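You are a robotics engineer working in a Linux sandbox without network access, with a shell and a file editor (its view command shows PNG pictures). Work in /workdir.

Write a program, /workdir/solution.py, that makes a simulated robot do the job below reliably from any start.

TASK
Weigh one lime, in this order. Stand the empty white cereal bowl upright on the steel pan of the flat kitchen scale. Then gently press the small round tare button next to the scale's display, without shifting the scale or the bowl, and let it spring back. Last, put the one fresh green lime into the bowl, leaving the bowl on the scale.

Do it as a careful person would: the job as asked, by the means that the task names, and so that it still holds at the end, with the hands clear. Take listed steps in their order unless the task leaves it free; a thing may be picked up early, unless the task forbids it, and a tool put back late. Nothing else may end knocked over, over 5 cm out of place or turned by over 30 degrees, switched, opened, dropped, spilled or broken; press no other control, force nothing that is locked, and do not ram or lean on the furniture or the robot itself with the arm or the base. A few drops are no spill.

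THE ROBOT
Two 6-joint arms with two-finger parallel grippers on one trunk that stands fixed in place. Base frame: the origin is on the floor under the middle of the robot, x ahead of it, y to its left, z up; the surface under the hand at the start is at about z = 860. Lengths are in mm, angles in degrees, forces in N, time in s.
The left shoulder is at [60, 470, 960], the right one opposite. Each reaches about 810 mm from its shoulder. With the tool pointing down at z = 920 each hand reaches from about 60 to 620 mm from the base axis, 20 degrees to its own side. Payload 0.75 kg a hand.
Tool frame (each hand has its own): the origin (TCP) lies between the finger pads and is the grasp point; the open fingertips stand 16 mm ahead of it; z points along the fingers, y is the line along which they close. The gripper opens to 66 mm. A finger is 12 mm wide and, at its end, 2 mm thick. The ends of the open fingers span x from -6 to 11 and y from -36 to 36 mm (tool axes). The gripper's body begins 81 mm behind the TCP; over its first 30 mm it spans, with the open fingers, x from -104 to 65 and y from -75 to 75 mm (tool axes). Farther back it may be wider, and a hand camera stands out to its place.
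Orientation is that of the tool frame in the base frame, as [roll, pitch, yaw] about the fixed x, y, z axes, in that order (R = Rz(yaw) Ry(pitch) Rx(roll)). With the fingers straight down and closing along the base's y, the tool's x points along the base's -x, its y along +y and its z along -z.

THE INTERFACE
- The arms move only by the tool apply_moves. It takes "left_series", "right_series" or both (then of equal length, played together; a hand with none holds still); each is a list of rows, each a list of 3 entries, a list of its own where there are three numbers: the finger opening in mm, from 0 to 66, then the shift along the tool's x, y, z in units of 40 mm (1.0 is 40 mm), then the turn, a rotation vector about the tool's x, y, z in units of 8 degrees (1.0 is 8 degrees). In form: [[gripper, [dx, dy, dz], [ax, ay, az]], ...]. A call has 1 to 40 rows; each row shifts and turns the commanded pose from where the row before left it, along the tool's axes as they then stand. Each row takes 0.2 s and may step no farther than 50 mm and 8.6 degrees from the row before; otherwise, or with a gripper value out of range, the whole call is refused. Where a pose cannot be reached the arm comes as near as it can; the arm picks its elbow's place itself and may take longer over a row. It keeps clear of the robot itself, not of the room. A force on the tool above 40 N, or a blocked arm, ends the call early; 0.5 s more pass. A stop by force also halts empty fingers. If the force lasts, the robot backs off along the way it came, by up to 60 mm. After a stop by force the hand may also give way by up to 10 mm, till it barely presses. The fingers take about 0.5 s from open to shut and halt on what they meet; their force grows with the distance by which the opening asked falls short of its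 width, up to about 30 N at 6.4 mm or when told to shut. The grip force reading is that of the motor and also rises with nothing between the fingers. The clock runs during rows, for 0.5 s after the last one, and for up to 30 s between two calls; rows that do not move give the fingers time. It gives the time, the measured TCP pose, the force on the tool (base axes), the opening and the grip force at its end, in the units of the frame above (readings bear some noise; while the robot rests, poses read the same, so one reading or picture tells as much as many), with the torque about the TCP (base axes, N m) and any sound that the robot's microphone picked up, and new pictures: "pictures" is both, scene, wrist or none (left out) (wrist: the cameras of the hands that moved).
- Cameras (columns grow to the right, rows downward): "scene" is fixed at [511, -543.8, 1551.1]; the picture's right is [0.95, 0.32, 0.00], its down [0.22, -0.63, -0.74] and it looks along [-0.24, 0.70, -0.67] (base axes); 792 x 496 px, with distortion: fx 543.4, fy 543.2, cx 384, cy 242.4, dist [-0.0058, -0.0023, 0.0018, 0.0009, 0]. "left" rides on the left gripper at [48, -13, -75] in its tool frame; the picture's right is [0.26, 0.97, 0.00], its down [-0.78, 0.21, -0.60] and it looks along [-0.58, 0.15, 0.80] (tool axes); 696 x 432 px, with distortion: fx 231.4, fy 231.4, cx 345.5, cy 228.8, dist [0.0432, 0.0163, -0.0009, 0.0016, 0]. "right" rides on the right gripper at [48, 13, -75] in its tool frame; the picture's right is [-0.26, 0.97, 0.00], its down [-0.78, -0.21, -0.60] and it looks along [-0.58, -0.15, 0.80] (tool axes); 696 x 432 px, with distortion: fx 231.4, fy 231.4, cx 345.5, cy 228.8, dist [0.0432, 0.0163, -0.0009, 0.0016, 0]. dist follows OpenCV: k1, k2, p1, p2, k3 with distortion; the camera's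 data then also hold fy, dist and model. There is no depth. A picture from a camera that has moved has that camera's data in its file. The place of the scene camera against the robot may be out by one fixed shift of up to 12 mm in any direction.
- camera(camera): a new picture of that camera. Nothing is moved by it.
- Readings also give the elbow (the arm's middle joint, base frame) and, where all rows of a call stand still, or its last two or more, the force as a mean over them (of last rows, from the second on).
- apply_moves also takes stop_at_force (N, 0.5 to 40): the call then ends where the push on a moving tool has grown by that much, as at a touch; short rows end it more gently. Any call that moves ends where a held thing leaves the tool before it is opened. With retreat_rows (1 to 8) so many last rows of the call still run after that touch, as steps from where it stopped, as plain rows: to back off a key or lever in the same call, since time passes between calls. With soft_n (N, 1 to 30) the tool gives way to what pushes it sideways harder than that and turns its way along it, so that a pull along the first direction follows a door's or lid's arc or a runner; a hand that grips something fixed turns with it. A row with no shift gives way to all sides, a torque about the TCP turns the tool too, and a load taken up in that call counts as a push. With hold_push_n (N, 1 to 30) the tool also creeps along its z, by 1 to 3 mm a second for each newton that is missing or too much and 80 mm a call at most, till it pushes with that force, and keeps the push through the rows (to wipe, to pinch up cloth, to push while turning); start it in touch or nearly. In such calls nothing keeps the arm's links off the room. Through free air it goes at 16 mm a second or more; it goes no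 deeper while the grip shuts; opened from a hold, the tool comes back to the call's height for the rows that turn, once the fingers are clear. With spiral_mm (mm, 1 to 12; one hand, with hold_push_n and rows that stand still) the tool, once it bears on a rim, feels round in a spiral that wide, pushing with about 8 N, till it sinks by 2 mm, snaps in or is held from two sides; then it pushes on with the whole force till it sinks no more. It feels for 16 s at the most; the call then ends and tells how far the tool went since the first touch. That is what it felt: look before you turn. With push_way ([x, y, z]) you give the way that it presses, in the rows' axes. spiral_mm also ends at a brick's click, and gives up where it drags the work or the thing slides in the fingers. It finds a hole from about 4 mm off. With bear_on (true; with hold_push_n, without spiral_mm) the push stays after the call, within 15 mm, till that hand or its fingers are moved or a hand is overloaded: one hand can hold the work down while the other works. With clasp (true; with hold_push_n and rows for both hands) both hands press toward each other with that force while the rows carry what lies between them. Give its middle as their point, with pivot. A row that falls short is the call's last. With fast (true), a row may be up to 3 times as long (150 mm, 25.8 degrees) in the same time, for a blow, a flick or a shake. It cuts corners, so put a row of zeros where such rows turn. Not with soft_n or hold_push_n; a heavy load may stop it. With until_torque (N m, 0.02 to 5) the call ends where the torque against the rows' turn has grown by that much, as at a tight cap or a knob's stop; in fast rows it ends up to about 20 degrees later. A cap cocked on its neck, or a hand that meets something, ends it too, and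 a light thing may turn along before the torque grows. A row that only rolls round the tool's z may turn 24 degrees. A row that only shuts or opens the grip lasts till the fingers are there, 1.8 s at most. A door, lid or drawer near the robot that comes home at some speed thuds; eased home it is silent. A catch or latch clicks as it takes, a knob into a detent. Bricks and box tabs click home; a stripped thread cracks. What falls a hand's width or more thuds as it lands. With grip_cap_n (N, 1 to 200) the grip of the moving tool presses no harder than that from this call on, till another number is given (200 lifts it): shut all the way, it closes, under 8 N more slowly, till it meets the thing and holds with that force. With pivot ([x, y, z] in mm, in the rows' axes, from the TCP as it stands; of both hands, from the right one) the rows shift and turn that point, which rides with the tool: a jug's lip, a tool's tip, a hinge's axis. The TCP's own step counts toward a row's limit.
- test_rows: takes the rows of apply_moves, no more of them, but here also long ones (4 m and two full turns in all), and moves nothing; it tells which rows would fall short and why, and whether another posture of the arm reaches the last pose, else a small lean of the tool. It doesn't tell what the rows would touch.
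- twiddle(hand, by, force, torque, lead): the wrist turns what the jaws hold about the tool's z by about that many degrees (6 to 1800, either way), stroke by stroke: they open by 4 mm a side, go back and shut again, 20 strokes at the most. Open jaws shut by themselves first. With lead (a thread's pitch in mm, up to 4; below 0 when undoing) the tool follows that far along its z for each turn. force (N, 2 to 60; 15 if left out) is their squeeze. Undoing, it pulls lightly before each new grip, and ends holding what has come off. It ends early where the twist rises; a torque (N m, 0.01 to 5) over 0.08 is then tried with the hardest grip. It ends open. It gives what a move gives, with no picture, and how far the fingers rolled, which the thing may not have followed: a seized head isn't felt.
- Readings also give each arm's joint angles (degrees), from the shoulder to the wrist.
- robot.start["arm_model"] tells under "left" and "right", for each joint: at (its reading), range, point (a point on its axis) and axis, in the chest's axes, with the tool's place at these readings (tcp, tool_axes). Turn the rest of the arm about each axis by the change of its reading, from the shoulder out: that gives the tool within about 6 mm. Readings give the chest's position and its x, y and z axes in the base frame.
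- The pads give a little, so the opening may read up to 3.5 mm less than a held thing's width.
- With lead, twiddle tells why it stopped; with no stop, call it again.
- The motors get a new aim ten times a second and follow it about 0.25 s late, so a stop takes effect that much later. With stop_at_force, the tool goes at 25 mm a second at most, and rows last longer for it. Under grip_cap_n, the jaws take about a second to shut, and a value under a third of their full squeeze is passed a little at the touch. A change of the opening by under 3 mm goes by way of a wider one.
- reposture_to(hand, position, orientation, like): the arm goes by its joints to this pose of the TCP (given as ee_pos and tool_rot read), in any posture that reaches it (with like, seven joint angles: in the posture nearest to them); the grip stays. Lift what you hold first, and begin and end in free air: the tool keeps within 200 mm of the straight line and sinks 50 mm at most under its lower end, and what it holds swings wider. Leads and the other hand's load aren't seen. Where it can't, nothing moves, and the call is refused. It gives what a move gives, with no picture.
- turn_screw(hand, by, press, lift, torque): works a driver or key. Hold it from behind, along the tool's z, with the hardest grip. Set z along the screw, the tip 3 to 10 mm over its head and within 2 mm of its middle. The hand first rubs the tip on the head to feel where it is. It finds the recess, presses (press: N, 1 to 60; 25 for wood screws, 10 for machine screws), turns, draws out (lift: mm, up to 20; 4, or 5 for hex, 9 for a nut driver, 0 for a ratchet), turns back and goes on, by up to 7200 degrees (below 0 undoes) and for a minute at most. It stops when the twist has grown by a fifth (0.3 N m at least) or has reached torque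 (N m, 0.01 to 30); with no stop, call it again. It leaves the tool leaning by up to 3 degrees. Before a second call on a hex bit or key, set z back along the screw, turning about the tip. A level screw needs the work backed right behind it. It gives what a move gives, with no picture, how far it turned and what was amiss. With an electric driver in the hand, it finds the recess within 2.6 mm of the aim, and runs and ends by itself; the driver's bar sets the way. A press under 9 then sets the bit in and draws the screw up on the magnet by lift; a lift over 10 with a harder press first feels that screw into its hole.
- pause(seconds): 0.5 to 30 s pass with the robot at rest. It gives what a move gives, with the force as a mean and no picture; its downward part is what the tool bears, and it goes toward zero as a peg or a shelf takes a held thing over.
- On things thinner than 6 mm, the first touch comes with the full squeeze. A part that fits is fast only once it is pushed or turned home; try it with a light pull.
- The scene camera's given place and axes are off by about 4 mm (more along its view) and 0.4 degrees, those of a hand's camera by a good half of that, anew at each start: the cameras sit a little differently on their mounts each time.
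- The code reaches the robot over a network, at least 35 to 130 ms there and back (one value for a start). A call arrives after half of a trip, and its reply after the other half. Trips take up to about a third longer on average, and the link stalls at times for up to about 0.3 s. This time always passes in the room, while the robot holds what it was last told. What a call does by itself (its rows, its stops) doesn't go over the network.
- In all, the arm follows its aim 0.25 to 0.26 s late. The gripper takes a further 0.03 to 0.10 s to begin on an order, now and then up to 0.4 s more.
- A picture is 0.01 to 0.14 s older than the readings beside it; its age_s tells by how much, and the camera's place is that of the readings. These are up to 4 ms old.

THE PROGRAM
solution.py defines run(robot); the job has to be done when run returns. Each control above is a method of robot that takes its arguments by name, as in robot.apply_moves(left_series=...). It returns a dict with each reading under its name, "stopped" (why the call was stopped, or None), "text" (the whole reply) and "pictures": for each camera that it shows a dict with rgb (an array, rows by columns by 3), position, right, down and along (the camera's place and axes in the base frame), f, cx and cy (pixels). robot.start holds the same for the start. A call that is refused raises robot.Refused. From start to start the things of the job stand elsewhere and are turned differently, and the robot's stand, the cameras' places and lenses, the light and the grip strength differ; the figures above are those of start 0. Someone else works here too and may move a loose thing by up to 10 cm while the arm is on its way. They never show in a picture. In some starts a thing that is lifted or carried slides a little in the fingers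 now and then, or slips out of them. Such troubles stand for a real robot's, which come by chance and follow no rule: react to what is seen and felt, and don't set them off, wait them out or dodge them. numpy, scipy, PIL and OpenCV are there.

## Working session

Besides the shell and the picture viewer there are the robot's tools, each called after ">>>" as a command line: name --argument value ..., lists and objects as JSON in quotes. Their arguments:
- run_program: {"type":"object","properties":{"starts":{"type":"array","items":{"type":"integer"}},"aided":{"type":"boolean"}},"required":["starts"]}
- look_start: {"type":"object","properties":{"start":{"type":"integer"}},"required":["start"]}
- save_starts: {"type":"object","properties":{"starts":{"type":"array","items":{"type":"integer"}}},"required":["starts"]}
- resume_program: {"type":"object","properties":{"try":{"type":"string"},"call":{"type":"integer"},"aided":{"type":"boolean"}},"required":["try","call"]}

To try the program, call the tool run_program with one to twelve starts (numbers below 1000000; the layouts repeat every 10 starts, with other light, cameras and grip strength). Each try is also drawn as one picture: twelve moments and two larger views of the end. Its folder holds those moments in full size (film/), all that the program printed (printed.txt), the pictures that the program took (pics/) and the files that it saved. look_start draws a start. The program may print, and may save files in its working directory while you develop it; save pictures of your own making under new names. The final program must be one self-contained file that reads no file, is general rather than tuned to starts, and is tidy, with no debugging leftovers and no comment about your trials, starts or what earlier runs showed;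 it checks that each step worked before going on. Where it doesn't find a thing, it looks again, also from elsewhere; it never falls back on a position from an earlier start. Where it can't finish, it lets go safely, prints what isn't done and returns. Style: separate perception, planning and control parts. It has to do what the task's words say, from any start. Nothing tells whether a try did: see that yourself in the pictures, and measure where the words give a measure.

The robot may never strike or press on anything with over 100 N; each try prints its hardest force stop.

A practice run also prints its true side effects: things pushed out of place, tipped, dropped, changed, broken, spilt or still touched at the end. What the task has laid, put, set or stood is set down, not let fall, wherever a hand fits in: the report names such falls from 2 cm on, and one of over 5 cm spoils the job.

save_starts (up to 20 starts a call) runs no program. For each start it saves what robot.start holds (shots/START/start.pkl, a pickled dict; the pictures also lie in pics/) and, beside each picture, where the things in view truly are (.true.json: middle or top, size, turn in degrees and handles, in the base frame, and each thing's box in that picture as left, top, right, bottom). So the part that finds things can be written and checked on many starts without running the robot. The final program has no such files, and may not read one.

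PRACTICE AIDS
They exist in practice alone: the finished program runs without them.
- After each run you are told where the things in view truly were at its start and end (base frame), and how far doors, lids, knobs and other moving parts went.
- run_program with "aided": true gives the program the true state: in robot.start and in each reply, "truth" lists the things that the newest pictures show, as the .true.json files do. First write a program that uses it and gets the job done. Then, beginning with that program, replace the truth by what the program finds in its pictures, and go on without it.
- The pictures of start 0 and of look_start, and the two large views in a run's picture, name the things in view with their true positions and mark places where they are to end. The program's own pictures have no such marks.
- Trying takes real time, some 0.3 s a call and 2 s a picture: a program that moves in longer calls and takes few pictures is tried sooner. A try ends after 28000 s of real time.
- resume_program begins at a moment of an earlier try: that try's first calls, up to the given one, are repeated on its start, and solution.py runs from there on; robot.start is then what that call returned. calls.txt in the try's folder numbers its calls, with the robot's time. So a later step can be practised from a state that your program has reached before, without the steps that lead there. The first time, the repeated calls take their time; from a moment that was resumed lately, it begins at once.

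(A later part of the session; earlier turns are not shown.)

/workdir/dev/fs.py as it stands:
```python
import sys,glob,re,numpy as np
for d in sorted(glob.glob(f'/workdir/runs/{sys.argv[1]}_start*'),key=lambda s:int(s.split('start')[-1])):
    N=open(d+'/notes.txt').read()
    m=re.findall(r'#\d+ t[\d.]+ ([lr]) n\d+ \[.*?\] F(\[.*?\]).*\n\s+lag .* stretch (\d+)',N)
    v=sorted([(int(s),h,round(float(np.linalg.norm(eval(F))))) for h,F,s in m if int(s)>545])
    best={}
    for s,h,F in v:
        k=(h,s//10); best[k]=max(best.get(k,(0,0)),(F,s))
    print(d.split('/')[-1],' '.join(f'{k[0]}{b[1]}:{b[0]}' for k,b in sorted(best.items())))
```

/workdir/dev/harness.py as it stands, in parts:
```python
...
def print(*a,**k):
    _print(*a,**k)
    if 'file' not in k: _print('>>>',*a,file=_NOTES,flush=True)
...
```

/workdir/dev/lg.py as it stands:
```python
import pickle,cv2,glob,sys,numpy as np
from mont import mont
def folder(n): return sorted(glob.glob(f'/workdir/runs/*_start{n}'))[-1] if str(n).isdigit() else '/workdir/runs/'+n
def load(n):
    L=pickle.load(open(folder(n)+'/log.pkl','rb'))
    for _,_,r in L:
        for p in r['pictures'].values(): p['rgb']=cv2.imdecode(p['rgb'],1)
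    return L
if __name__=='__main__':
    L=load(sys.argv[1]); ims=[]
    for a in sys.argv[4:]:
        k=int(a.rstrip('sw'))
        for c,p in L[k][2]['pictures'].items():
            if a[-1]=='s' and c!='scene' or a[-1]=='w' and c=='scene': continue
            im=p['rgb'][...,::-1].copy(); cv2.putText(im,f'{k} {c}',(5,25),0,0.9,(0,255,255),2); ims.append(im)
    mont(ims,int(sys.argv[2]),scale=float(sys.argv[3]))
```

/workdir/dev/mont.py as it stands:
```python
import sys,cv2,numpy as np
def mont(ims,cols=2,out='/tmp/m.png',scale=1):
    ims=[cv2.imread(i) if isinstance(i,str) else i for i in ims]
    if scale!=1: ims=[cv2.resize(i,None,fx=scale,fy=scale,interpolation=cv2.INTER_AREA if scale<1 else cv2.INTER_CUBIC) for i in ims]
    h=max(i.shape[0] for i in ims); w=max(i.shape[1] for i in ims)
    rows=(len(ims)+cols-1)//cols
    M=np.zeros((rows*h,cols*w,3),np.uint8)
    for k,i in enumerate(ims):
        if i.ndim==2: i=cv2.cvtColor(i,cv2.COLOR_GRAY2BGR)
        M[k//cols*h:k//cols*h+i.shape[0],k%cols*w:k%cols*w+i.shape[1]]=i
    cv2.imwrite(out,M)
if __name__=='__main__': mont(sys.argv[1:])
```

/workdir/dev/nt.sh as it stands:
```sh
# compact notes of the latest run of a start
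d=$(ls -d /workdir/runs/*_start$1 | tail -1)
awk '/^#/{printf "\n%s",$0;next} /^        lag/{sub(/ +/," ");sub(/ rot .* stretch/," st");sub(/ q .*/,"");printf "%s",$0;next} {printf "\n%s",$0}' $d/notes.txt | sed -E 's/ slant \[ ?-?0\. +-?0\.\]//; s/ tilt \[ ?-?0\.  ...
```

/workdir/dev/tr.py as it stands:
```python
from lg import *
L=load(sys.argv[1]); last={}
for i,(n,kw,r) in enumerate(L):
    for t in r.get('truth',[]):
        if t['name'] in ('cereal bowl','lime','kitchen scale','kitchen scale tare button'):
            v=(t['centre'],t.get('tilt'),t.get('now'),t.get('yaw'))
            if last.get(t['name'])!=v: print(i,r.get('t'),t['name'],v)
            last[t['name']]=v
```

>>> run_program --starts '[40,43,38,44,45,46,47,48,49,50,51,52]' --aided true

```text
start 40: the program ran to its end; ended at 115 s after 64 calls; force stops 0; side effects: none; picture: runs/014_start40/film.png
truly, at the start (base frame, mm): cereal bowl middle [490.0, 230.0, 894.0], turned -90.0 degrees; kitchen scale pan top [548.0, 30.0, 878.0], turned -90.0 degrees; kitchen scale tare button middle [444.0, -25.0, 879.0], slid to -0.0 (shut 0.0, open 2.0); lime middle [423.0, -167.0, 883.0], turned -149.0 degrees; kitchen scale middle [530.0, 30.0, 869.0], turned -90.0 degrees; teaspoon middle [580.0, -110.0, 867.0], turned -5.0 degrees; mug middle [600.0, -220.0, 907.0], turned -130.0 degrees; measuring jug middle [610.0, 400.0, 932.0], turned -120.0 degrees; mug middle [560.0, -340.0, 907.0], turned -160.0 degrees
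truly, at the end (base frame, mm): cereal bowl middle [541.0, 17.0, 912.0], turned -102.0 degrees; kitchen scale pan top [548.0, 30.0, 878.0], turned -90.0 degrees; kitchen scale tare button middle [444.0, -25.0, 879.0], slid to -0.0 (shut 0.0, open 2.0); lime middle [556.0, 25.0, 910.0], turned -118.0 degrees
truly, parts that move: kitchen scale tare button slides from 0 (shut) to 2 (open) mm: -0 at the start, -0 to 2 on the way, -0 at the end
Done: the bowl is on the scale, tared, with the lime in it.

start 43: the program ran to its end; ended at 124 s after 66 calls; force stops 0; side effects: none; picture: runs/014_start43/film.png
truly, at the start (base frame, mm): cereal bowl middle [490.0, 230.0, 894.0], turned -90.0 degrees; kitchen scale pan top [548.0, 30.0, 878.0], turned -90.0 degrees; kitchen scale tare button middle [444.0, -25.0, 879.0], slid to -0.0 (shut 0.0, open 2.0); lime middle [282.0, -59.0, 883.0], turned 122.0 degrees; kitchen scale middle [530.0, 30.0, 869.0], turned -90.0 degrees; teaspoon middle [580.0, -110.0, 867.0], turned -5.0 degrees; mug middle [600.0, -220.0, 907.0], turned -130.0 degrees; measuring jug middle [610.0, 400.0, 932.0], turned -120.0 degrees
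truly, at the end (base frame, mm): cereal bowl middle [546.0, 26.0, 912.0], turned -105.0 degrees; kitchen scale tare button middle [444.0, -25.0, 879.0], slid to -0.0 (shut 0.0, open 2.0); lime middle [556.0, 10.0, 910.0], turned -62.0 degrees
truly, parts that move: kitchen scale tare button slides from 0 (shut) to 2 (open) mm: -0 at the start, -0 to 1.8 on the way, -0 at the end
Done: the bowl is on the scale, tared, with the lime in it.

start 38: the program ran to its end; ended at 123 s after 67 calls; force stops 0; side effects: none; picture: runs/014_start38/film.png
truly, at the start (base frame, mm): cereal bowl middle [490.0, 230.0, 894.0], turned -90.0 degrees; kitchen scale pan top [548.0, 30.0, 878.0], turned -90.0 degrees; kitchen scale tare button middle [444.0, -25.0, 879.0], slid to -0.0 (shut 0.0, open 2.0); lime middle [302.0, -168.0, 883.0], turned 123.0 degrees; kitchen scale middle [530.0, 30.0, 869.0], turned -90.0 degrees; teaspoon middle [580.0, -110.0, 867.0], turned -5.0 degrees; mug middle [600.0, -220.0, 907.0], turned -130.0 degrees; measuring jug middle [610.0, 400.0, 932.0], turned -120.0 degrees
truly, at the end (base frame, mm): cereal bowl middle [544.0, 23.0, 912.0], turned -99.0 degrees; kitchen scale pan top [548.0, 30.0, 878.0], turned -90.0 degrees; kitchen scale tare button middle [444.0, -25.0, 879.0], slid to -0.0 (shut 0.0, open 2.0); lime middle [557.0, 31.0, 909.0], turned -124.0 degrees
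truly, parts that move: kitchen scale tare button slides from 0 (shut) to 2 (open) mm: -0 at the start, -0 to 2 on the way, -0 at the end
Done: the bowl is on the scale, tared, with the lime in it.

start 44: the program ran to its end; ended at 121 s after 67 calls; force stops 0; side effects: none; picture: runs/014_start44/film.png
truly, at the start (base frame, mm): cereal bowl middle [440.0, 180.0, 894.0], turned -90.0 degrees; kitchen scale pan top [498.0, -20.0, 878.0], turned -90.0 degrees; kitchen scale tare button middle [394.0, -75.0, 879.0], slid to -0.0 (shut 0.0, open 2.0); lime middle [431.0, -272.0, 883.0], turned 146.0 degrees; kitchen scale middle [480.0, -20.0, 869.0], turned -90.0 degrees; teaspoon middle [530.0, -160.0, 867.0], turned -5.0 degrees; mug middle [550.0, -270.0, 907.0], turned -130.0 degrees; measuring jug middle [560.0, 350.0, 932.0], turned -120.0 degrees; mug middle [510.0, -390.0, 907.0], turned -160.0 degrees
truly, at the end (base frame, mm): cereal bowl middle [500.0, -26.0, 912.0], turned -101.0 degrees; kitchen scale pan top [498.0, -20.0, 878.0], turned -90.0 degrees; kitchen scale tare button middle [394.0, -75.0, 879.0], slid to -0.0 (shut 0.0, open 2.0); lime middle [511.0, -22.0, 909.0], turned -134.0 degrees
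truly, parts that move: kitchen scale tare button slides from 0 (shut) to 2 (open) mm: -0 at the start, -0 to 2 on the way, -0 at the end; kettle lid turns from 0 (shut) to 82 (open) degrees: -0 at the start, -0 to -0 on the way, -0 at the end
Done: the bowl is on the scale, tared, with the lime in it.

start 45: the program ran to its end; ended at 117 s after 65 calls; force stops 0; side effects: none; picture: runs/014_start45/film.png
truly, at the start (base frame, mm): cereal bowl middle [490.0, 180.0, 894.0], turned -90.0 degrees; kitchen scale pan top [548.0, -20.0, 878.0], turned -90.0 degrees; kitchen scale tare button middle [444.0, -75.0, 879.0], slid to -0.0 (shut 0.0, open 2.0); lime middle [340.0, -230.0, 883.0], turned -170.0 degrees; kitchen scale middle [530.0, -20.0, 869.0], turned -90.0 degrees; teaspoon middle [580.0, -160.0, 867.0], turned -5.0 degrees; mug middle [600.0, -270.0, 907.0], turned -130.0 degrees
truly, at the end (base frame, mm): cereal bowl middle [551.0, -20.0, 912.0], turned -101.0 degrees; kitchen scale tare button middle [444.0, -75.0, 879.0], slid to -0.0 (shut 0.0, open 2.0); lime middle [565.0, -11.0, 910.0], turned -141.0 degrees
truly, parts that move: kitchen scale tare button slides from 0 (shut) to 2 (open) mm: -0 at the start, -0 to 2 on the way, -0 at the end
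Done: the bowl is on the scale, tared, with the lime in it.

start 46: the program ran to its end; ended at 112 s after 64 calls; force stops 0; side effects: none; picture: runs/014_start46/film.png
truly, at the start (base frame, mm): cereal bowl middle [440.0, 180.0, 894.0], turned -90.0 degrees; kitchen scale pan top [498.0, -20.0, 878.0], turned -90.0 degrees; kitchen scale tare button middle [394.0, -75.0, 879.0], slid to -0.0 (shut 0.0, open 2.0); lime middle [381.0, -233.0, 883.0], turned -155.0 degrees; kitchen scale middle [480.0, -20.0, 869.0], turned -90.0 degrees; teaspoon middle [530.0, -160.0, 867.0], turned -5.0 degrees; mug middle [550.0, -270.0, 907.0], turned -130.0 degrees; measuring jug middle [560.0, 350.0, 932.0], turned -120.0 degrees; mug middle [510.0, -390.0, 907.0], turned -160.0 degrees
truly, at the end (base frame, mm): cereal bowl middle [496.0, -15.0, 912.0], turned -106.0 degrees; kitchen scale pan top [498.0, -20.0, 878.0], turned -90.0 degrees; kitchen scale tare button middle [394.0, -75.0, 879.0], slid to -0.0 (shut 0.0, open 2.0); lime middle [498.0, -4.0, 909.0], turned -134.0 degrees
truly, parts that move: kitchen scale tare button slides from 0 (shut) to 2 (open) mm: -0 at the start, -0 to 2 on the way, -0 at the end
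Done: the bowl is on the scale, tared, with the lime in it.

start 47: the program ran to its end; ended at 115 s after 64 calls; force stops 0; side effects: none; picture: runs/014_start47/film.png
truly, at the start (base frame, mm): cereal bowl middle [440.0, 180.0, 894.0], turned -90.0 degrees; kitchen scale pan top [498.0, -20.0, 878.0], turned -90.0 degrees; kitchen scale tare button middle [394.0, -75.0, 879.0], slid to -0.0 (shut 0.0, open 2.0); lime middle [295.0, -225.0, 883.0], turned -6.0 degrees; kitchen scale middle [480.0, -20.0, 869.0], turned -90.0 degrees; teaspoon middle [530.0, -160.0, 867.0], turned -5.0 degrees; mug middle [550.0, -270.0, 907.0], turned -130.0 degrees; measuring jug middle [560.0, 350.0, 932.0], turned -120.0 degrees; mug middle [510.0, -390.0, 907.0], turned -160.0 degrees
truly, at the end (base frame, mm): cereal bowl middle [497.0, -16.0, 912.0], turned -100.0 degrees; kitchen scale pan top [498.0, -20.0, 878.0], turned -90.0 degrees; kitchen scale tare button middle [394.0, -75.0, 879.0], slid to -0.0 (shut 0.0, open 2.0); lime middle [509.0, -5.0, 910.0], turned 21.0 degrees
truly, parts that move: kitchen scale tare button slides from 0 (shut) to 2 (open) mm: -0 at the start, -0 to 2 on the way, -0 at the end
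Done: the bowl is on the scale, tared, with the lime in it.

start 48: the program ran to its end; ended at 117 s after 65 calls; force stops 0; side effects: none; picture: runs/014_start48/film.png
truly, at the start (base frame, mm): cereal bowl middle [490.0, 230.0, 894.0], turned -90.0 degrees; kitchen scale pan top [548.0, 30.0, 878.0], turned -90.0 degrees; kitchen scale tare button middle [444.0, -25.0, 879.0], slid to -0.0 (shut 0.0, open 2.0); lime middle [302.0, -168.0, 883.0], turned 123.0 degrees; kitchen scale middle [530.0, 30.0, 869.0], turned -90.0 degrees; teaspoon middle [580.0, -110.0, 867.0], turned -5.0 degrees; mug middle [600.0, -220.0, 907.0], turned -130.0 degrees
truly, at the end (base frame, mm): cereal bowl middle [540.0, 25.0, 912.0], turned -112.0 degrees; kitchen scale tare button middle [444.0, -25.0, 879.0], slid to -0.0 (shut 0.0, open 2.0); lime middle [551.0, 40.0, 910.0], turned -112.0 degrees
truly, parts that move: kitchen scale tare button slides from 0 (shut) to 2 (open) mm: -0 at the start, -0 to 2 on the way, -0 at the end
Done: the bowl is on the scale, tared, with the lime in it.

start 49: the program ran to its end; ended at 125 s after 71 calls; force stops 0; side effects: none; picture: runs/014_start49/film.png
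truly, at the start (base frame, mm): cereal bowl middle [440.0, 180.0, 894.0], turned -90.0 degrees; kitchen scale pan top [498.0, -20.0, 878.0], turned -90.0 degrees; kitchen scale tare button middle [394.0, -75.0, 879.0], slid to -0.0 (shut 0.0, open 2.0); lime middle [283.0, -53.0, 883.0], turned -172.0 degrees; kitchen scale middle [480.0, -20.0, 869.0], turned -90.0 degrees; measuring jug middle [560.0, 350.0, 932.0], turned -120.0 degrees; teaspoon middle [530.0, -160.0, 867.0], turned -5.0 degrees; mug middle [550.0, -270.0, 907.0], turned -130.0 degrees; mug middle [510.0, -390.0, 907.0], turned -160.0 degrees
truly, at the end (base frame, mm): cereal bowl middle [496.0, -21.0, 912.0], turned -107.0 degrees; kitchen scale tare button middle [394.0, -75.0, 879.0], slid to -0.0 (shut 0.0, open 2.0); lime middle [508.0, -17.0, 909.0], turned -135.0 degrees
truly, parts that move: kitchen scale tare button slides from 0 (shut) to 2 (open) mm: -0 at the start, -0 to 1.8 on the way, -0 at the end
Done: the bowl is on the scale, tared, with the lime in it.

start 50: the program ran to its end; ended at 118 s after 63 calls; force stops 0; side effects: none; picture: runs/014_start50/film.png
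truly, at the start (base frame, mm): cereal bowl middle [490.0, 230.0, 894.0], turned -90.0 degrees; kitchen scale pan top [548.0, 30.0, 878.0], turned -90.0 degrees; kitchen scale tare button middle [444.0, -25.0, 879.0], slid to -0.0 (shut 0.0, open 2.0); lime middle [423.0, -167.0, 883.0], turned -149.0 degrees; kitchen scale middle [530.0, 30.0, 869.0], turned -90.0 degrees; teaspoon middle [580.0, -110.0, 867.0], turned -5.0 degrees; mug middle [600.0, -220.0, 907.0], turned -130.0 degrees; mug middle [560.0, -340.0, 907.0], turned -160.0 degrees
truly, at the end (base frame, mm): cereal bowl middle [537.0, 15.0, 912.0], turned -107.0 degrees; kitchen scale pan top [548.0, 30.0, 878.0], turned -90.0 degrees; kitchen scale tare button middle [444.0, -25.0, 879.0], slid to -0.0 (shut 0.0, open 2.0); lime middle [544.0, 30.0, 909.0], turned -127.0 degrees
truly, parts that move: kitchen scale tare button slides from 0 (shut) to 2 (open) mm: -0 at the start, -0 to 2 on the way, -0 at the end; kettle switch turns from 0 (shut) to 14 (open) degrees: 0 at the start, 0 to 0 on the way, 0 at the end
Done: the bowl is on the scale, tared, with the lime in it.

start 51: the program ran to its end; ended at 116 s after 67 calls; force stops 0; side effects: none; picture: runs/014_start51/film.png
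truly, at the start (base frame, mm): cereal bowl middle [440.0, 180.0, 894.0], turned -90.0 degrees; kitchen scale pan top [498.0, -20.0, 878.0], turned -90.0 degrees; kitchen scale tare button middle [394.0, -75.0, 879.0], slid to -0.0 (shut 0.0, open 2.0); lime middle [294.0, -253.0, 883.0], turned 163.0 degrees; kitchen scale middle [480.0, -20.0, 869.0], turned -90.0 degrees; mug middle [550.0, -270.0, 907.0], turned -130.0 degrees; teaspoon middle [530.0, -160.0, 867.0], turned -5.0 degrees; mug middle [510.0, -390.0, 907.0], turned -160.0 degrees; measuring jug middle [560.0, 350.0, 932.0], turned -120.0 degrees
truly, at the end (base frame, mm): cereal bowl middle [500.0, -25.0, 912.0], turned -101.0 degrees; kitchen scale pan top [498.0, -20.0, 878.0], turned -90.0 degrees; kitchen scale tare button middle [394.0, -75.0, 879.0], slid to -0.0 (shut 0.0, open 2.0); lime middle [512.0, -18.0, 909.0], turned -138.0 degrees; mug middle [510.0, -390.0, 907.0], turned -160.0 degrees; mug middle [550.0, -270.0, 907.0], turned -130.0 degrees
truly, parts that move: kitchen scale tare button slides from 0 (shut) to 2 (open) mm: -0 at the start, -0 to 2 on the way, -0 at the end; kettle switch turns from 0 (shut) to 14 (open) degrees: 0 at the start, 0 to 0 on the way, 0 at the end
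Done: the bowl is on the scale, tared, with the lime in it.

start 52: the program ran to its end; ended at 117 s after 67 calls; force stops 0; side effects: none; picture: runs/014_start52/film.png
truly, at the start (base frame, mm): cereal bowl middle [440.0, 180.0, 894.0], turned -90.0 degrees; kitchen scale pan top [498.0, -20.0, 878.0], turned -90.0 degrees; kitchen scale tare button middle [394.0, -75.0, 879.0], slid to -0.0 (shut 0.0, open 2.0); lime middle [406.0, -253.0, 883.0], turned -101.0 degrees; kitchen scale middle [480.0, -20.0, 869.0], turned -90.0 degrees; teaspoon middle [530.0, -160.0, 867.0], turned -5.0 degrees; mug middle [550.0, -270.0, 907.0], turned -130.0 degrees; measuring jug middle [560.0, 350.0, 932.0], turned -120.0 degrees; mug middle [510.0, -390.0, 907.0], turned -160.0 degrees
truly, at the end (base frame, mm): cereal bowl middle [498.0, -28.0, 912.0], turned -104.0 degrees; kitchen scale pan top [498.0, -20.0, 878.0], turned -90.0 degrees; kitchen scale tare button middle [394.0, -75.0, 879.0], slid to -0.0 (shut 0.0, open 2.0); lime middle [510.0, -17.0, 910.0], turned 34.0 degrees; mug middle [510.0, -390.0, 907.0], turned -160.0 degrees
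truly, parts that move: kitchen scale tare button slides from 0 (shut) to 2 (open) mm: -0 at the start, -0 to 2 on the way, -0 at the end
Done: the bowl is on the scale, tared, with the lime in it.
```

```bash
cd /workdir/dev; cp sol.py sol_v11.py; python an.py 014; python fs.py 014
```

```text
014_start38 lgrip10 fall1 rgrip42 fall13 off[-3. -7.] shift1 tilt0 F36 0.80 0.93 0.92 0.98 0.86 None: [] ['True'] lean ['38'] ['click'] []
014_start40 lgrip10 fall1 rgrip45 fall16 off[ -7. -13.] shift0 tilt0 F36 0.80 0.92 1.00 1.00 0.91 None: [] ['True'] lean ['39'] ['click'] []
014_start43 lgrip10 fall0 lgrip42 fall6 off[-2. -4.] shift0 tilt0 F34 0.92 0.94 0.90 0.63 0.90 None: [] ['True'] lean ['30'] ['click'] []
014_start44 lgrip10 fall3 rgrip42 fall2 off[ 2. -6.] shift0 tilt0 F27 0.91 0.92 0.93 0.80 0.93 None: [] ['True'] lean ['23'] ['click'] []
014_start45 lgrip10 fall2 rgrip43 fall3 off[3. 0.] shift0 tilt0 F33 0.94 0.90 0.98 0.88 0.96 None: [] ['True'] lean ['31'] ['click'] []
014_start46 lgrip10 fall1 rgrip42 fall1 off[-2.  5.] shift0 tilt0 F32 0.85 0.92 1.00 0.97 0.91 None: [] ['True'] lean ['23'] ['click'] []
014_start47 lgrip8 w21@16 w3@18 fall2 rgrip42 fall3 off[-1.  4.] shift0 tilt0 F29 0.95 0.89 1.00 1.00 0.96 None: ['find_carried_bowl'] ['True'] lean ['26'] ['click'] []
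014_start48 lgrip10 fall2 rgrip42 fall9 off[-8. -5.] shift0 tilt0 F36 0.92 0.91 0.88 0.98 0.91 None: [] ['True'] lean ['38'] ['click'] []
014_start49 lgrip10 fall1 rgrip42 fall2 off[-2. -1.] shift0 tilt0 F28 0.91 0.90 0.97 0.87 0.90 None: [] ['True'] lean ['23'] ['click'] []
014_start50 lgrip10 fall0 rgrip44 fall15 off[-11. -15.] shift0 tilt0 F37 0.89 0.90 1.00 0.87 0.95 None: [] ['True'] lean ['37'] ['click'] []
014_start51 lgrip9 fall2 rgrip42 fall2 off[ 2. -5.] shift0 tilt0 F29 0.90 0.91 0.97 0.93 0.97 None: [] ['True'] lean ['22'] ['click'] []
014_start52 lgrip9 fall1 rgrip42 fall3 off[ 4. -7.] shift4 tilt0 F28 0.89 0.91 0.98 0.98 0.85 None: [] ['True'] lean ['21'] ['click'] []
014_start38 r551:23 r568:27 r575:13 r592:36
014_start40 l548:24 l550:23 r548:24 r559:26 r569:27 r575:16 r591:36
014_start43 l548:20 l555:22 l561:26 l573:29 l582:32 l593:34 r564:9
014_start44 r567:27 r570:26
014_start45 l559:20 l568:28 l574:31 r556:25 r561:28 r585:33 r590:14
014_start46 l548:26 l553:27 r566:28 r578:32 r588:10
014_start47 r564:28 r577:29 r584:9
014_start48 l549:13 r559:25 r569:10 r573:12 r591:36
014_start49 l549:10 l555:28 r568:23 r573:25 r582:8
014_start50 l547:8 l551:24 r551:25 r560:25 r570:30 r582:17 r592:37
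014_start51 l548:22 l551:29 r569:24 r572:25 r580:8
014_start52 l547:22 l552:28 r568:26 r573:24 r584:8
```

View /workdir/runs/014_start43/film.png

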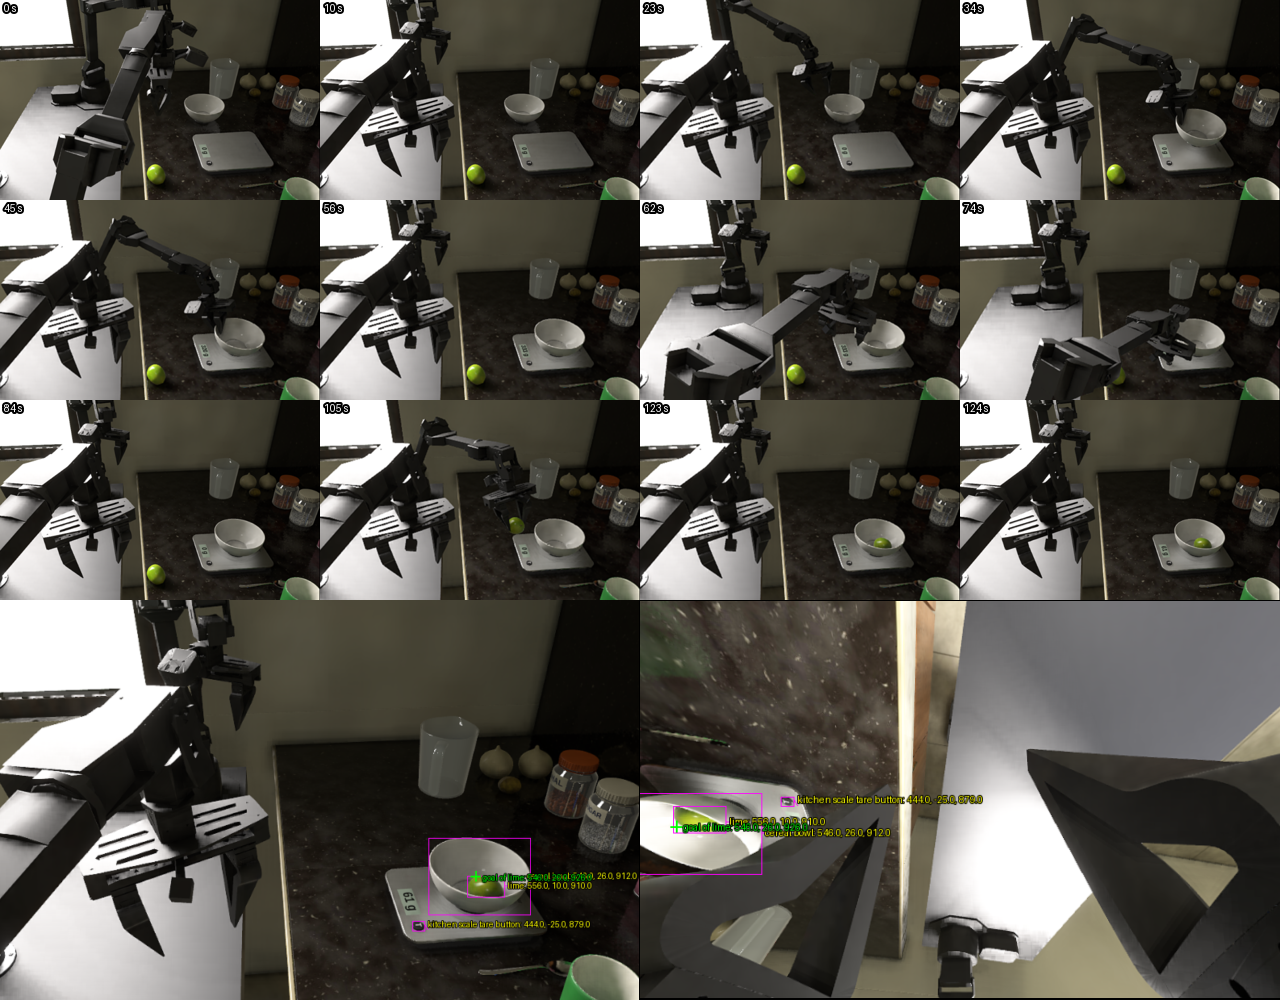

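```bash
cd /workdir/dev; sh nt.sh 47 | sed -n 14,52p; python tr.py 47 | grep bowl; echo; python tr.py 52 | grep bowl;  sh nt.sh 52 | sed -n 28,48p
```

```text
#8 t21.3 l n5 [353.7, 237.5, 1009.8] F[-2.1, 2.6, 4.3] w55.9/0.1 ['left'] lag [ 0.2 0.7 -0.1] st 374
 track_bowl: [441. 175.8 939.1] yaw 0.0 tilt [-2.2 -0.4] sup 0.89 seen 0.81 (1.2s)
#9 t23.9 l n4 [363.4, 229.8, 975.1] F[0.6, 0.4, 5.9] w55.9/0.1 ['left'] lag [-0.9 1.2 0.6] st 364
 track_bowl: [404.3 135.2 937.5] yaw 0.0 tilt [-2.2 -0.4] sup 0.92 seen 0.72 (1.1s)
#10 t26.4 l n4 [354.3, 236.3, 1012.5] F[1.7, -3.2, -8.2] w55.9/0.0 lag [ -1.4 0.2 -17.5] st 388
#11 t28.0 l n5 [310.5, 220.6, 1044.1] F[8.6, -6.3, -0.7] w55.9/0.2 ['left'] lag [ 1.1 0.2 -12. ] st 388
 track_bowl: [403. 132.6 940.1] yaw -0.0 tilt [-2. -0.1] sup 0.89 seen 0.83 (1.2s)
#12 t30.8 l n5 [322.7, 205.8, 1010.1] F[0.9, 0.8, 6.0] w55.9/0.0 ['left'] lag [-0.2 1.4 -0.5] st 374
 track_bowl: [402.7 133.4 939.2] yaw 0.0 tilt [-2.2 -0. ] sup 0.89 seen 0.81 (0.8s)
#13 t33.1 l n4 [332.9, 196.4, 975.2] F[0.9, 0.8, 5.8] w55.9/0.0 ['left'] lag [0. 1.4 0.6] st 364
 track_bowl: [401.6 133.9 937.3] yaw -0.0 tilt [-2.2 -0.7] sup 0.93 seen 0.78 (0.3s)
#14 t35.2 l n6 [348.2, 179.6, 916.6] F[1.0, -0.4, 7.2] w55.9/0.0 lag [ 0. 1.5 -0.1] st 355
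#15 t36.8 l n3 [347.6, 179.3, 915.6] F[-2.8, 5.2, 3.0] w8.5/32.9 lag [-0.6 1.2 -1.1] st 355
#16 t38.7 l n7 [344.9, 181.0, 978.2] F[0.6, -3.4, -11.9] w20.7/33.1 lag [ -3.3 1.5 -21.1] st 394
 expected [ 395. 142.8 1000.4]
#17 tNone {'camera': 'scene'} ['scene'] 
 find_carried_bowl: None
 track_scale: [475.4 -16.6 888.2] yaw -0.1 sup 1.00 seen 1.00 (0.3s)
#18 t43.0 l n14 [444.2, 28.8, 961.1] F[-15.5, 18.3, -6.6] w2.9/32.8 lag [ -2.3 3.4 -14.2] st 543
 expected [491.2 -12.8 983.4]
#19 tNone {'camera': 'scene'} ['scene'] 
 find_carried_bowl: [493.3 -21.2 983.4] yaw -0.0 slant [0.5 1.6] sup 0.97 seen 0.90 (0.5s)
 track_scale: [475.8 -17.8 889.4] yaw -0.2 sup 1.00 seen 0.83 (0.3s)
#20 t44.7 l n1 [443.7, 30.2, 952.3] F[4.9, -8.1, 1.1] w2.9/33.1 lag [ -3. -0.1 -19.1] st 538
#21 t45.6 l n2 [444.2, 30.8, 949.2] F[12.5, -15.3, 6.1] w2.9/33.4 lag [ -2.8 -1.2 -18.7] st 536
#22 t46.6 l n2 [444.2, 31.6, 948.8] F[11.2, -15.4, 7.4] w2.9/33.2 lag [ -2.9 -1.9 -15.6] st 533
#23 t47.5 l n2 [444.1, 32.0, 948.5] F[9.5, -13.6, 7.8] w2.9/33.0 lag [ -3.1 -2.6 -12.4] st 532
#24 t48.5 l n2 [444.1, 32.3, 948.3] F[8.3, -11.8, 9.4] w2.9/32.3 lag [-3.2 -3.1 -9.1] st 530
#25 t49.5 l n2 [443.9, 32.8, 947.9] F[7.3, -11.8, 11.3] w2.9/33.4 lag [-3.5 -3.4 -6. ] st 528
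#26 t50.4 l n2 [443.9, 33.2, 947.5] F[5.8, -10.0, 12.2] w2.9/32.7 lag [-3.8 -3.4 -2.9] st 527
#27 t51.4 l n2 [443.9, 33.4, 947.2] F[4.8, -8.4, 13.9] w2.9/33.2 lag [-4. -3.5 0.3] st 526
#28 t52.7 l n3 [445.4, 36.5, 942.7] F[0.3, -0.7, 5.1] w33.3/0.0 lag [-2.5 -0.4 -4.2] st 526
#29 t54.5 l n6 [433.1, 51.5, 997.7] F[0.8, -2.6, -8.3] w33.3/0.1 lag [ -0.3 -3. -32.3] st 538
#30 t57.9 l n14 [153.5, 230.0, 1113.9] F[5.3, -11.2, 6.3] w66.0/0.1 lag [ 3.5 -5. -6.1] st 434
#31 t58.6 l n0 [152.4, 231.0, 1113.8] F[5.5, -10.9, 6.1] w66.0/0.0 {'hand': 'left', 'position': [150.0, 235.0, 1120.0], 'orientation': [178.37820398986597, 1.7150961585951081, 64.97572308508319], 'like': [68.8, -19.2, 0.
#32 tNone {'camera': 'scene'} ['scene'] 
 track_scale: [475.8 -18. 889.7] yaw -0.2 sup 0.98 seen 0.86 (0.3s)
 find_scale_and_bowl: [475.8 -18. 889.7] yaw -0.2 sup 0.98 seen 0.86 (0.8s)
 find_scale_and_bowl: [493.4 -12.6 957.7] yaw -0.0 sup 0.97 seen 1.00 (0.8s)
0 0.0 cereal bowl ([440.0, 180.0, 894.0], 0, None, -90.0)
9 23.9 cereal bowl ([402.0, 139.0, 894.0], 0, None, -92.0)
15 36.8 cereal bowl ([401.0, 137.0, 895.0], 1, None, -94.0)
16 38.7 cereal bowl ([379.0, 160.0, 909.0], 41, None, -103.0)
18 43.0 cereal bowl ([497.0, -17.0, 924.0], 1, None, -99.0)
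19 None cereal bowl ([497.0, -18.0, 924.0], 1, None, -99.0)
20 44.7 cereal bowl ([496.0, -16.0, 915.0], 1, None, -99.0)
21 45.6 cereal bowl ([496.0, -16.0, 913.0], 1, None, -99.0)
22 46.6 cereal bowl ([496.0, -16.0, 913.0], 2, None, -100.0)
23 47.5 cereal bowl ([496.0, -15.0, 913.0], 2, None, -100.0)
24 48.5 cereal bowl ([496.0, -15.0, 913.0], 3, None, -100.0)
25 49.5 cereal bowl ([496.0, -15.0, 914.0], 3, None, -100.0)
26 50.4 cereal bowl ([496.0, -15.0, 914.0], 4, None, -100.0)
28 52.7 cereal bowl ([497.0, -16.0, 912.0], 0, None, -100.0)

0 0.0 cereal bowl ([440.0, 180.0, 894.0], 0, None, -90.0)
11 25.6 cereal bowl ([439.0, 181.0, 895.0], 2, None, -90.0)
12 27.6 cereal bowl ([435.0, 185.0, 954.0], 1, None, -89.0)
14 32.6 cereal bowl ([497.0, -13.0, 942.0], 1, None, -100.0)
15 None cereal bowl ([498.0, -14.0, 942.0], 1, None, -100.0)
16 35.0 cereal bowl ([500.0, -25.0, 938.0], 1, None, -100.0)
18 36.9 cereal bowl ([501.0, -26.0, 938.0], 1, None, -100.0)
19 37.8 cereal bowl ([500.0, -25.0, 931.0], 1, None, -100.0)
20 38.8 cereal bowl ([500.0, -26.0, 929.0], 1, None, -100.0)
21 39.8 cereal bowl ([499.0, -25.0, 924.0], 1, None, -100.0)
22 40.7 cereal bowl ([500.0, -25.0, 922.0], 1, None, -100.0)
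23 41.6 cereal bowl ([500.0, -25.0, 921.0], 1, None, -100.0)
24 42.6 cereal bowl ([499.0, -25.0, 916.0], 1, None, -100.0)
25 43.5 cereal bowl ([499.0, -25.0, 913.0], 1, None, -100.0)
26 44.5 cereal bowl ([500.0, -25.0, 913.0], 1, None, -100.0)
27 45.4 cereal bowl ([501.0, -26.0, 913.0], 2, None, -100.0)
29 48.6 cereal bowl ([502.0, -27.0, 912.0], 0, None, -100.0)
63 110.0 cereal bowl ([498.0, -28.0, 912.0], 0, None, -104.0)
 find_carried_bowl: [499.3 -2.1 989.6] yaw -0.0 slant [-1.1 0.7] sup 0.96 seen 0.90 (0.6s)
 track_scale: [484.2 -16.7 895.9] yaw -0.2 sup 0.89 seen 0.79 (0.9s)
#16 t35.0 l n1 [447.4, 19.1, 954.2] F[-16.7, 20.7, -8.1] w9.2/33.1 lag [ -2.8 4.1 -15.9] st 552
#17 t35.9 l n2 [447.8, 18.7, 954.3] F[-4.3, 5.7, 0.3] w9.2/33.0 lag [ -2.5 3.4 -12.3] st 550
#18 t36.9 l n2 [448.8, 17.5, 953.6] F[2.4, -2.2, 4.3] w9.2/33.5 lag [-1.5 1.8 -9.5] st 549
#19 t37.8 l n2 [447.5, 18.7, 946.8] F[4.5, -4.7, 3.9] w9.2/33.1 lag [ -2.2 1.9 -12.8] st 546
#20 t38.8 l n2 [447.7, 18.6, 945.4] F[3.1, -3.4, 3.0] w9.2/33.7 lag [ -2.1 1.3 -10.7] st 545
#21 t39.8 l n2 [447.2, 19.2, 940.6] F[3.0, -4.5, 2.9] w9.1/32.8 lag [ -2.6 1.4 -12. ] st 544
#22 t40.7 l n2 [447.5, 19.1, 938.5] F[3.6, -4.4, 4.9] w9.1/32.9 lag [ -2.5 1. -10.6] st 542
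#23 t41.6 l n2 [447.5, 19.0, 936.2] F[3.5, -3.0, 3.8] w9.1/32.8 lag [-2.6 0.6 -9.4] st 541
#24 t42.6 l n2 [447.1, 19.6, 932.2] F[3.6, -4.1, 4.2] w9.1/32.4 lag [-3.1 0.9 -9.9] st 540
#25 t43.5 l n2 [446.9, 19.6, 929.1] F[2.5, -3.6, 4.3] w9.1/33.4 lag [-3.5 0.9 -9.5] st 539
#26 t44.5 l n2 [447.5, 19.0, 928.0] F[3.8, -5.7, 8.1] w9.1/33.0 lag [-3.3 0.2 -7.1] st 538
#27 t45.4 l n2 [448.5, 17.9, 928.0] F[5.8, -8.0, 10.0] w9.1/33.4 lag [-2.4 -1.2 -3.6] st 537
#28 t46.4 l n2 [448.7, 17.7, 927.6] F[7.9, -11.3, 14.5] w9.1/33.0 lag [-1.8 -2.3 -0.5] st 535
#29 t48.6 l n3 [448.5, 17.7, 928.0] F[-8.0, 9.7, -2.6] w39.0/0.0 lag [-2. -2.3 -0.1] st 535
#30 t50.5 l n7 [429.6, 41.9, 997.3] F[-0.2, -0.8, -8.9] w39.0/0.1 lag [ 0.2 -0.3 -32.7] st 545
#31 t54.1 l n15 [153.0, 230.3, 1113.8] F[5.2, -11.4, 6.3] w66.1/0.0 lag [ 3. -4.7 -6.2] st 436
#32 t54.9 l n0 [152.4, 230.8, 1114.0] F[5.3, -11.8, 6.5] w66.1/0.1 {'hand': 'left', 'position': [150.0, 235.0, 1120.0], 'orientation': [177.9815748600108, -0.06877985926107222, 65.00121161954674], 'like': [70.0, -18.8, 0
#33 tNone {'camera': 'scene'} ['scene'] 
 track_scale: [484.4 -17.2 896.7] yaw -0.3 sup 0.94 seen 0.78 (0.4s)
```

```bash
cd /workdir/dev; python lg.py 47 2 1.0 13 17 19 32; ls ../runs/014_start47/film; cat ../runs/014_start47/calls.txt | sed -n 13,22p | cut -c1-250
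```

```text
00_0s.png
01_10s.png
02_21s.png
03_39s.png
04_43s.png
05_55s.png
06_65s.png
07_76s.png
08_84s.png
09_101s.png
10_114s.png
11_115s.png
13 33.1 s apply_moves
14 35.2 s apply_moves
15 36.8 s apply_moves
16 38.7 s apply_moves
17 38.8 s camera
18 43.0 s apply_moves
19 43.1 s camera
20 44.7 s apply_moves
21 45.6 s apply_moves
22 46.6 s apply_moves
```

View /tmp/m.png

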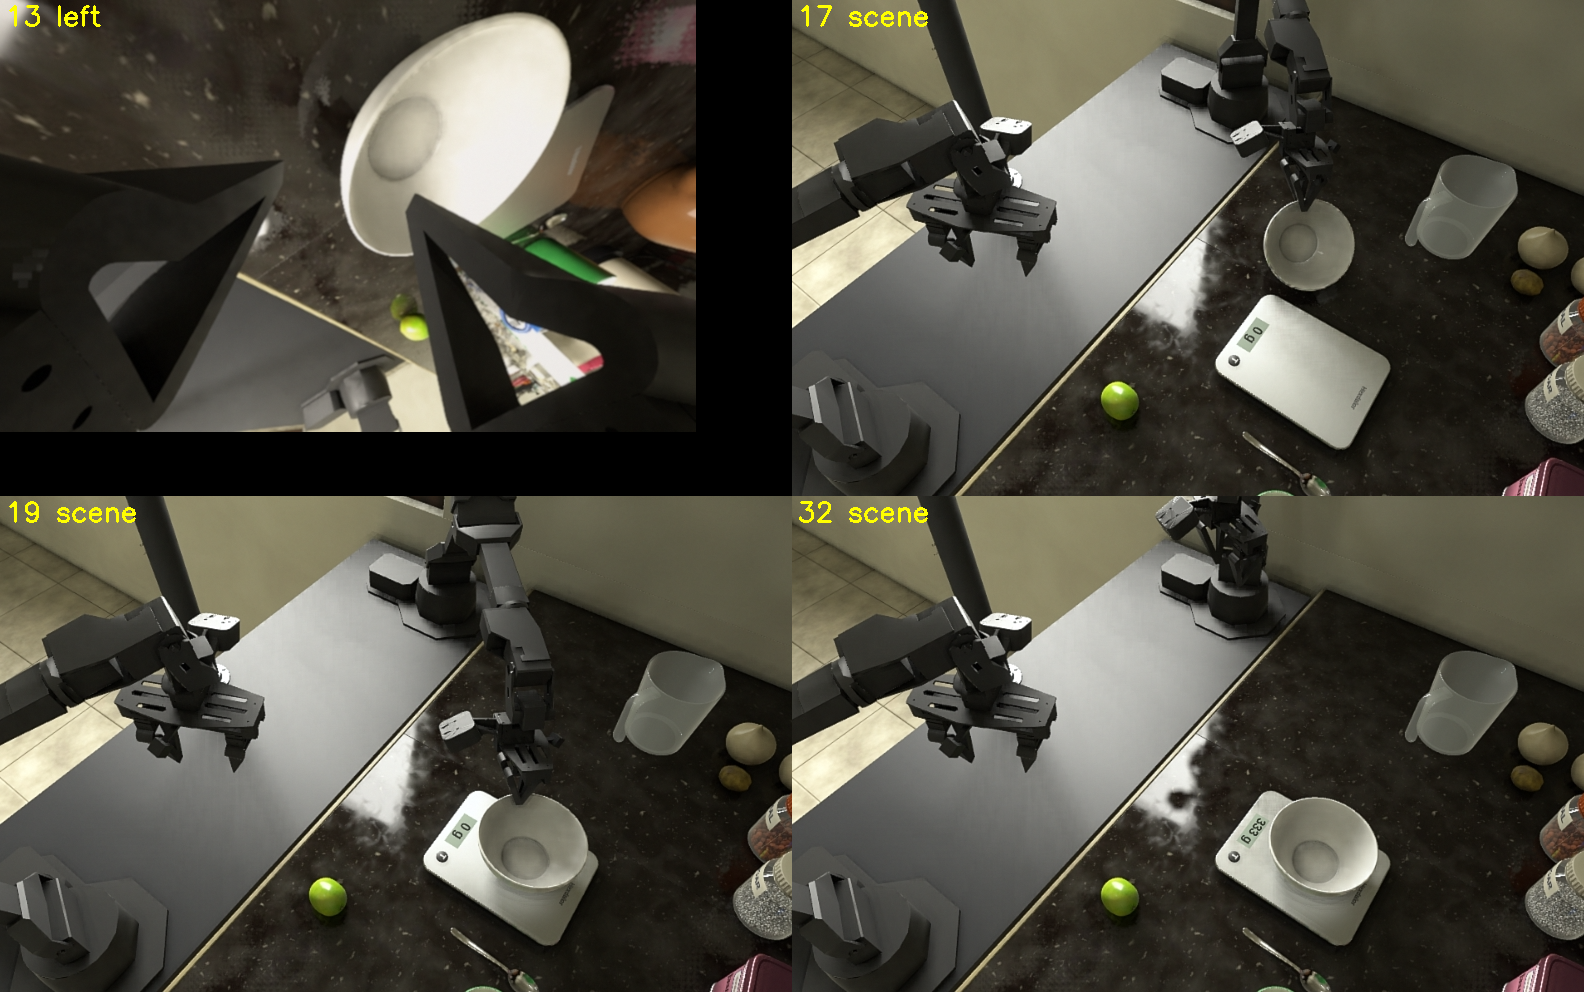

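```bash
cd /workdir/dev; cat > t12.py <<'EOF'
import pickle,glob,numpy as np
np.set_printoptions(suppress=True,precision=0,linewidth=200)
W=[]
for d in sorted(glob.glob('/workdir/runs/0*_start*')):
    if int(d.split('/')[-1][:3])<7: continue
    try: L=pickle.load(open(d+'/log.pkl','rb'))
    except Exception: continue
    T={}; held=None; rows=[]
    for i,(n,kw,r) in enumerate(L):
        T.update({t['name']:t for t in r.get('truth',[])})
        for h in ('left','right'):
            if h+'_series' in kw and 'cereal bowl' in T:
                g=kw[h+'_series'][0][0]; w=r[h+'_gripper_width']; b=T['cereal bowl']
                if g==0 and (held or 1.2<w<25):
                    dz=b['centre'][2]-r[h+'_ee_pos'][2]
                    if not held: held=(w,dz); rows=[]; W.append(w)
                    rows.append((i,w,round(dz-held[1]),b['tilt']))
                elif held:
                    if max(abs(x[1]-held[0]) for x in rows)>1.0 or max(x[3] for x in rows)>6 or min(x[2] for x in rows)<-8: print(d.split('/')[-1],rows[:7])
                    held=None
print(np.percentile(W,[0,5,50,95,100]),len(W))
EOF
python t12.py
```

```text
007_start11 [(13, 10.4, 0, 5), (14, 10.4, -4, 3), (16, 10.4, -4, 2), (17, 10.4, -3, 3), (18, 10.4, -3, 3), (19, 10.4, -4, 3), (20, 10.4, -4, 3)]
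007_start9 [(19, 8.8, 0, 2), (20, 8.9, 0, 1), (22, 8.8, -1, 1), (23, 8.8, 0, 2), (24, 8.8, -1, 1), (25, 8.8, -1, 1), (26, 8.8, -1, 1)]
008_start16 [(9, 8.9, 0, 5), (10, 3.0, -8, 1), (12, 3.0, -9, 1), (13, 3.0, -9, 1), (14, 3.0, -8, 1), (15, 3.0, -8, 1), (16, 3.0, -8, 1)]
008_start17 [(13, 10.3, 0, 4), (14, 0.0, -48, 0), (15, 0.0, -101, 0)]
008_start17 [(24, 3.2, 0, 2), (25, 2.8, -13, 0), (27, 2.8, -10, 2), (28, 2.8, -8, 4), (29, 2.8, -8, 4), (30, 2.8, -6, 5)]
008_start24 [(9, 10.1, 0, 1), (10, 4.7, -33, 14), (12, 4.6, -34, 18), (14, 3.8, -26, 19), (16, 3.6, -26, 20), (18, 3.0, -19, 23), (19, 3.3, -21, 24)]
011_start18 [(11, 10.7, 0, 1), (12, 10.7, -8, 7), (14, 10.7, -6, 5), (16, 10.7, -5, 5), (17, 10.7, -5, 5), (18, 10.7, -5, 5), (19, 10.7, -6, 5)]
011_start24 [(15, 9.1, 0, 1), (16, 8.8, -8, 7), (18, 8.8, -5, 5), (19, 8.8, -6, 5), (20, 8.8, -5, 5), (21, 8.8, -6, 5), (22, 8.8, -6, 5)]
011_start24 [(38, 9.3, 0, 1), (39, 8.4, -9, 9), (41, 8.4, -8, 7), (43, 8.4, -8, 7), (44, 8.4, -7, 7), (45, 8.4, -7, 7), (46, 8.4, -8, 7)]
011_start5 [(16, 11.5, 0, 2), (17, 8.8, -10, 11), (19, 8.8, -10, 10), (20, 8.8, -9, 9), (21, 8.8, -9, 9), (22, 8.8, -8, 9), (23, 8.8, -8, 9)]
011_start5 [(40, 11.1, 0, 2), (41, 9.0, -10, 10), (43, 9.0, -8, 8), (45, 9.0, -7, 7), (46, 9.0, -7, 7), (47, 9.0, -7, 8), (48, 9.0, -8, 8)]
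012_start32 [(11, 10.2, 0, 1), (12, 9.7, -2, 1), (14, 9.6, -2, 3), (16, 9.5, -1, 3), (17, 9.5, 0, 3), (18, 9.5, -1, 3), (19, 9.5, -1, 3)]
013_start33 [(15, 9.7, 0, 2), (16, 9.2, -7, 4), (18, 8.3, -5, 4), (20, 8.3, -5, 4), (21, 8.3, -5, 4), (22, 8.3, -5, 4), (23, 8.3, -5, 4)]
013_start41 [(11, 9.0, 0, 3), (12, 8.8, -6, 8), (14, 8.8, -3, 8), (16, 8.8, -4, 8), (17, 8.8, -4, 8), (18, 8.8, -3, 8), (19, 8.8, -4, 8)]
014_start47 [(15, 8.5, 0, 1), (16, 20.7, -49, 41), (18, 2.9, -16, 1), (20, 2.9, -17, 1), (21, 2.9, -16, 1), (22, 2.9, -15, 2), (23, 2.9, -15, 2)]
014_start48 [(13, 10.3, 0, 1), (14, 9.2, -7, 7), (16, 9.2, -4, 6), (18, 9.2, -4, 6), (19, 8.6, -4, 6), (20, 8.6, -4, 6), (21, 8.6, -4, 6)]
014_start49 [(16, 10.4, 0, 0), (17, 9.8, -7, 7), (19, 9.8, -4, 5), (21, 9.8, -4, 4), (22, 9.8, -3, 4), (23, 9.8, -3, 4), (24, 9.8, -3, 4)]
[ 3.  6. 10. 11. 12.] 70
```

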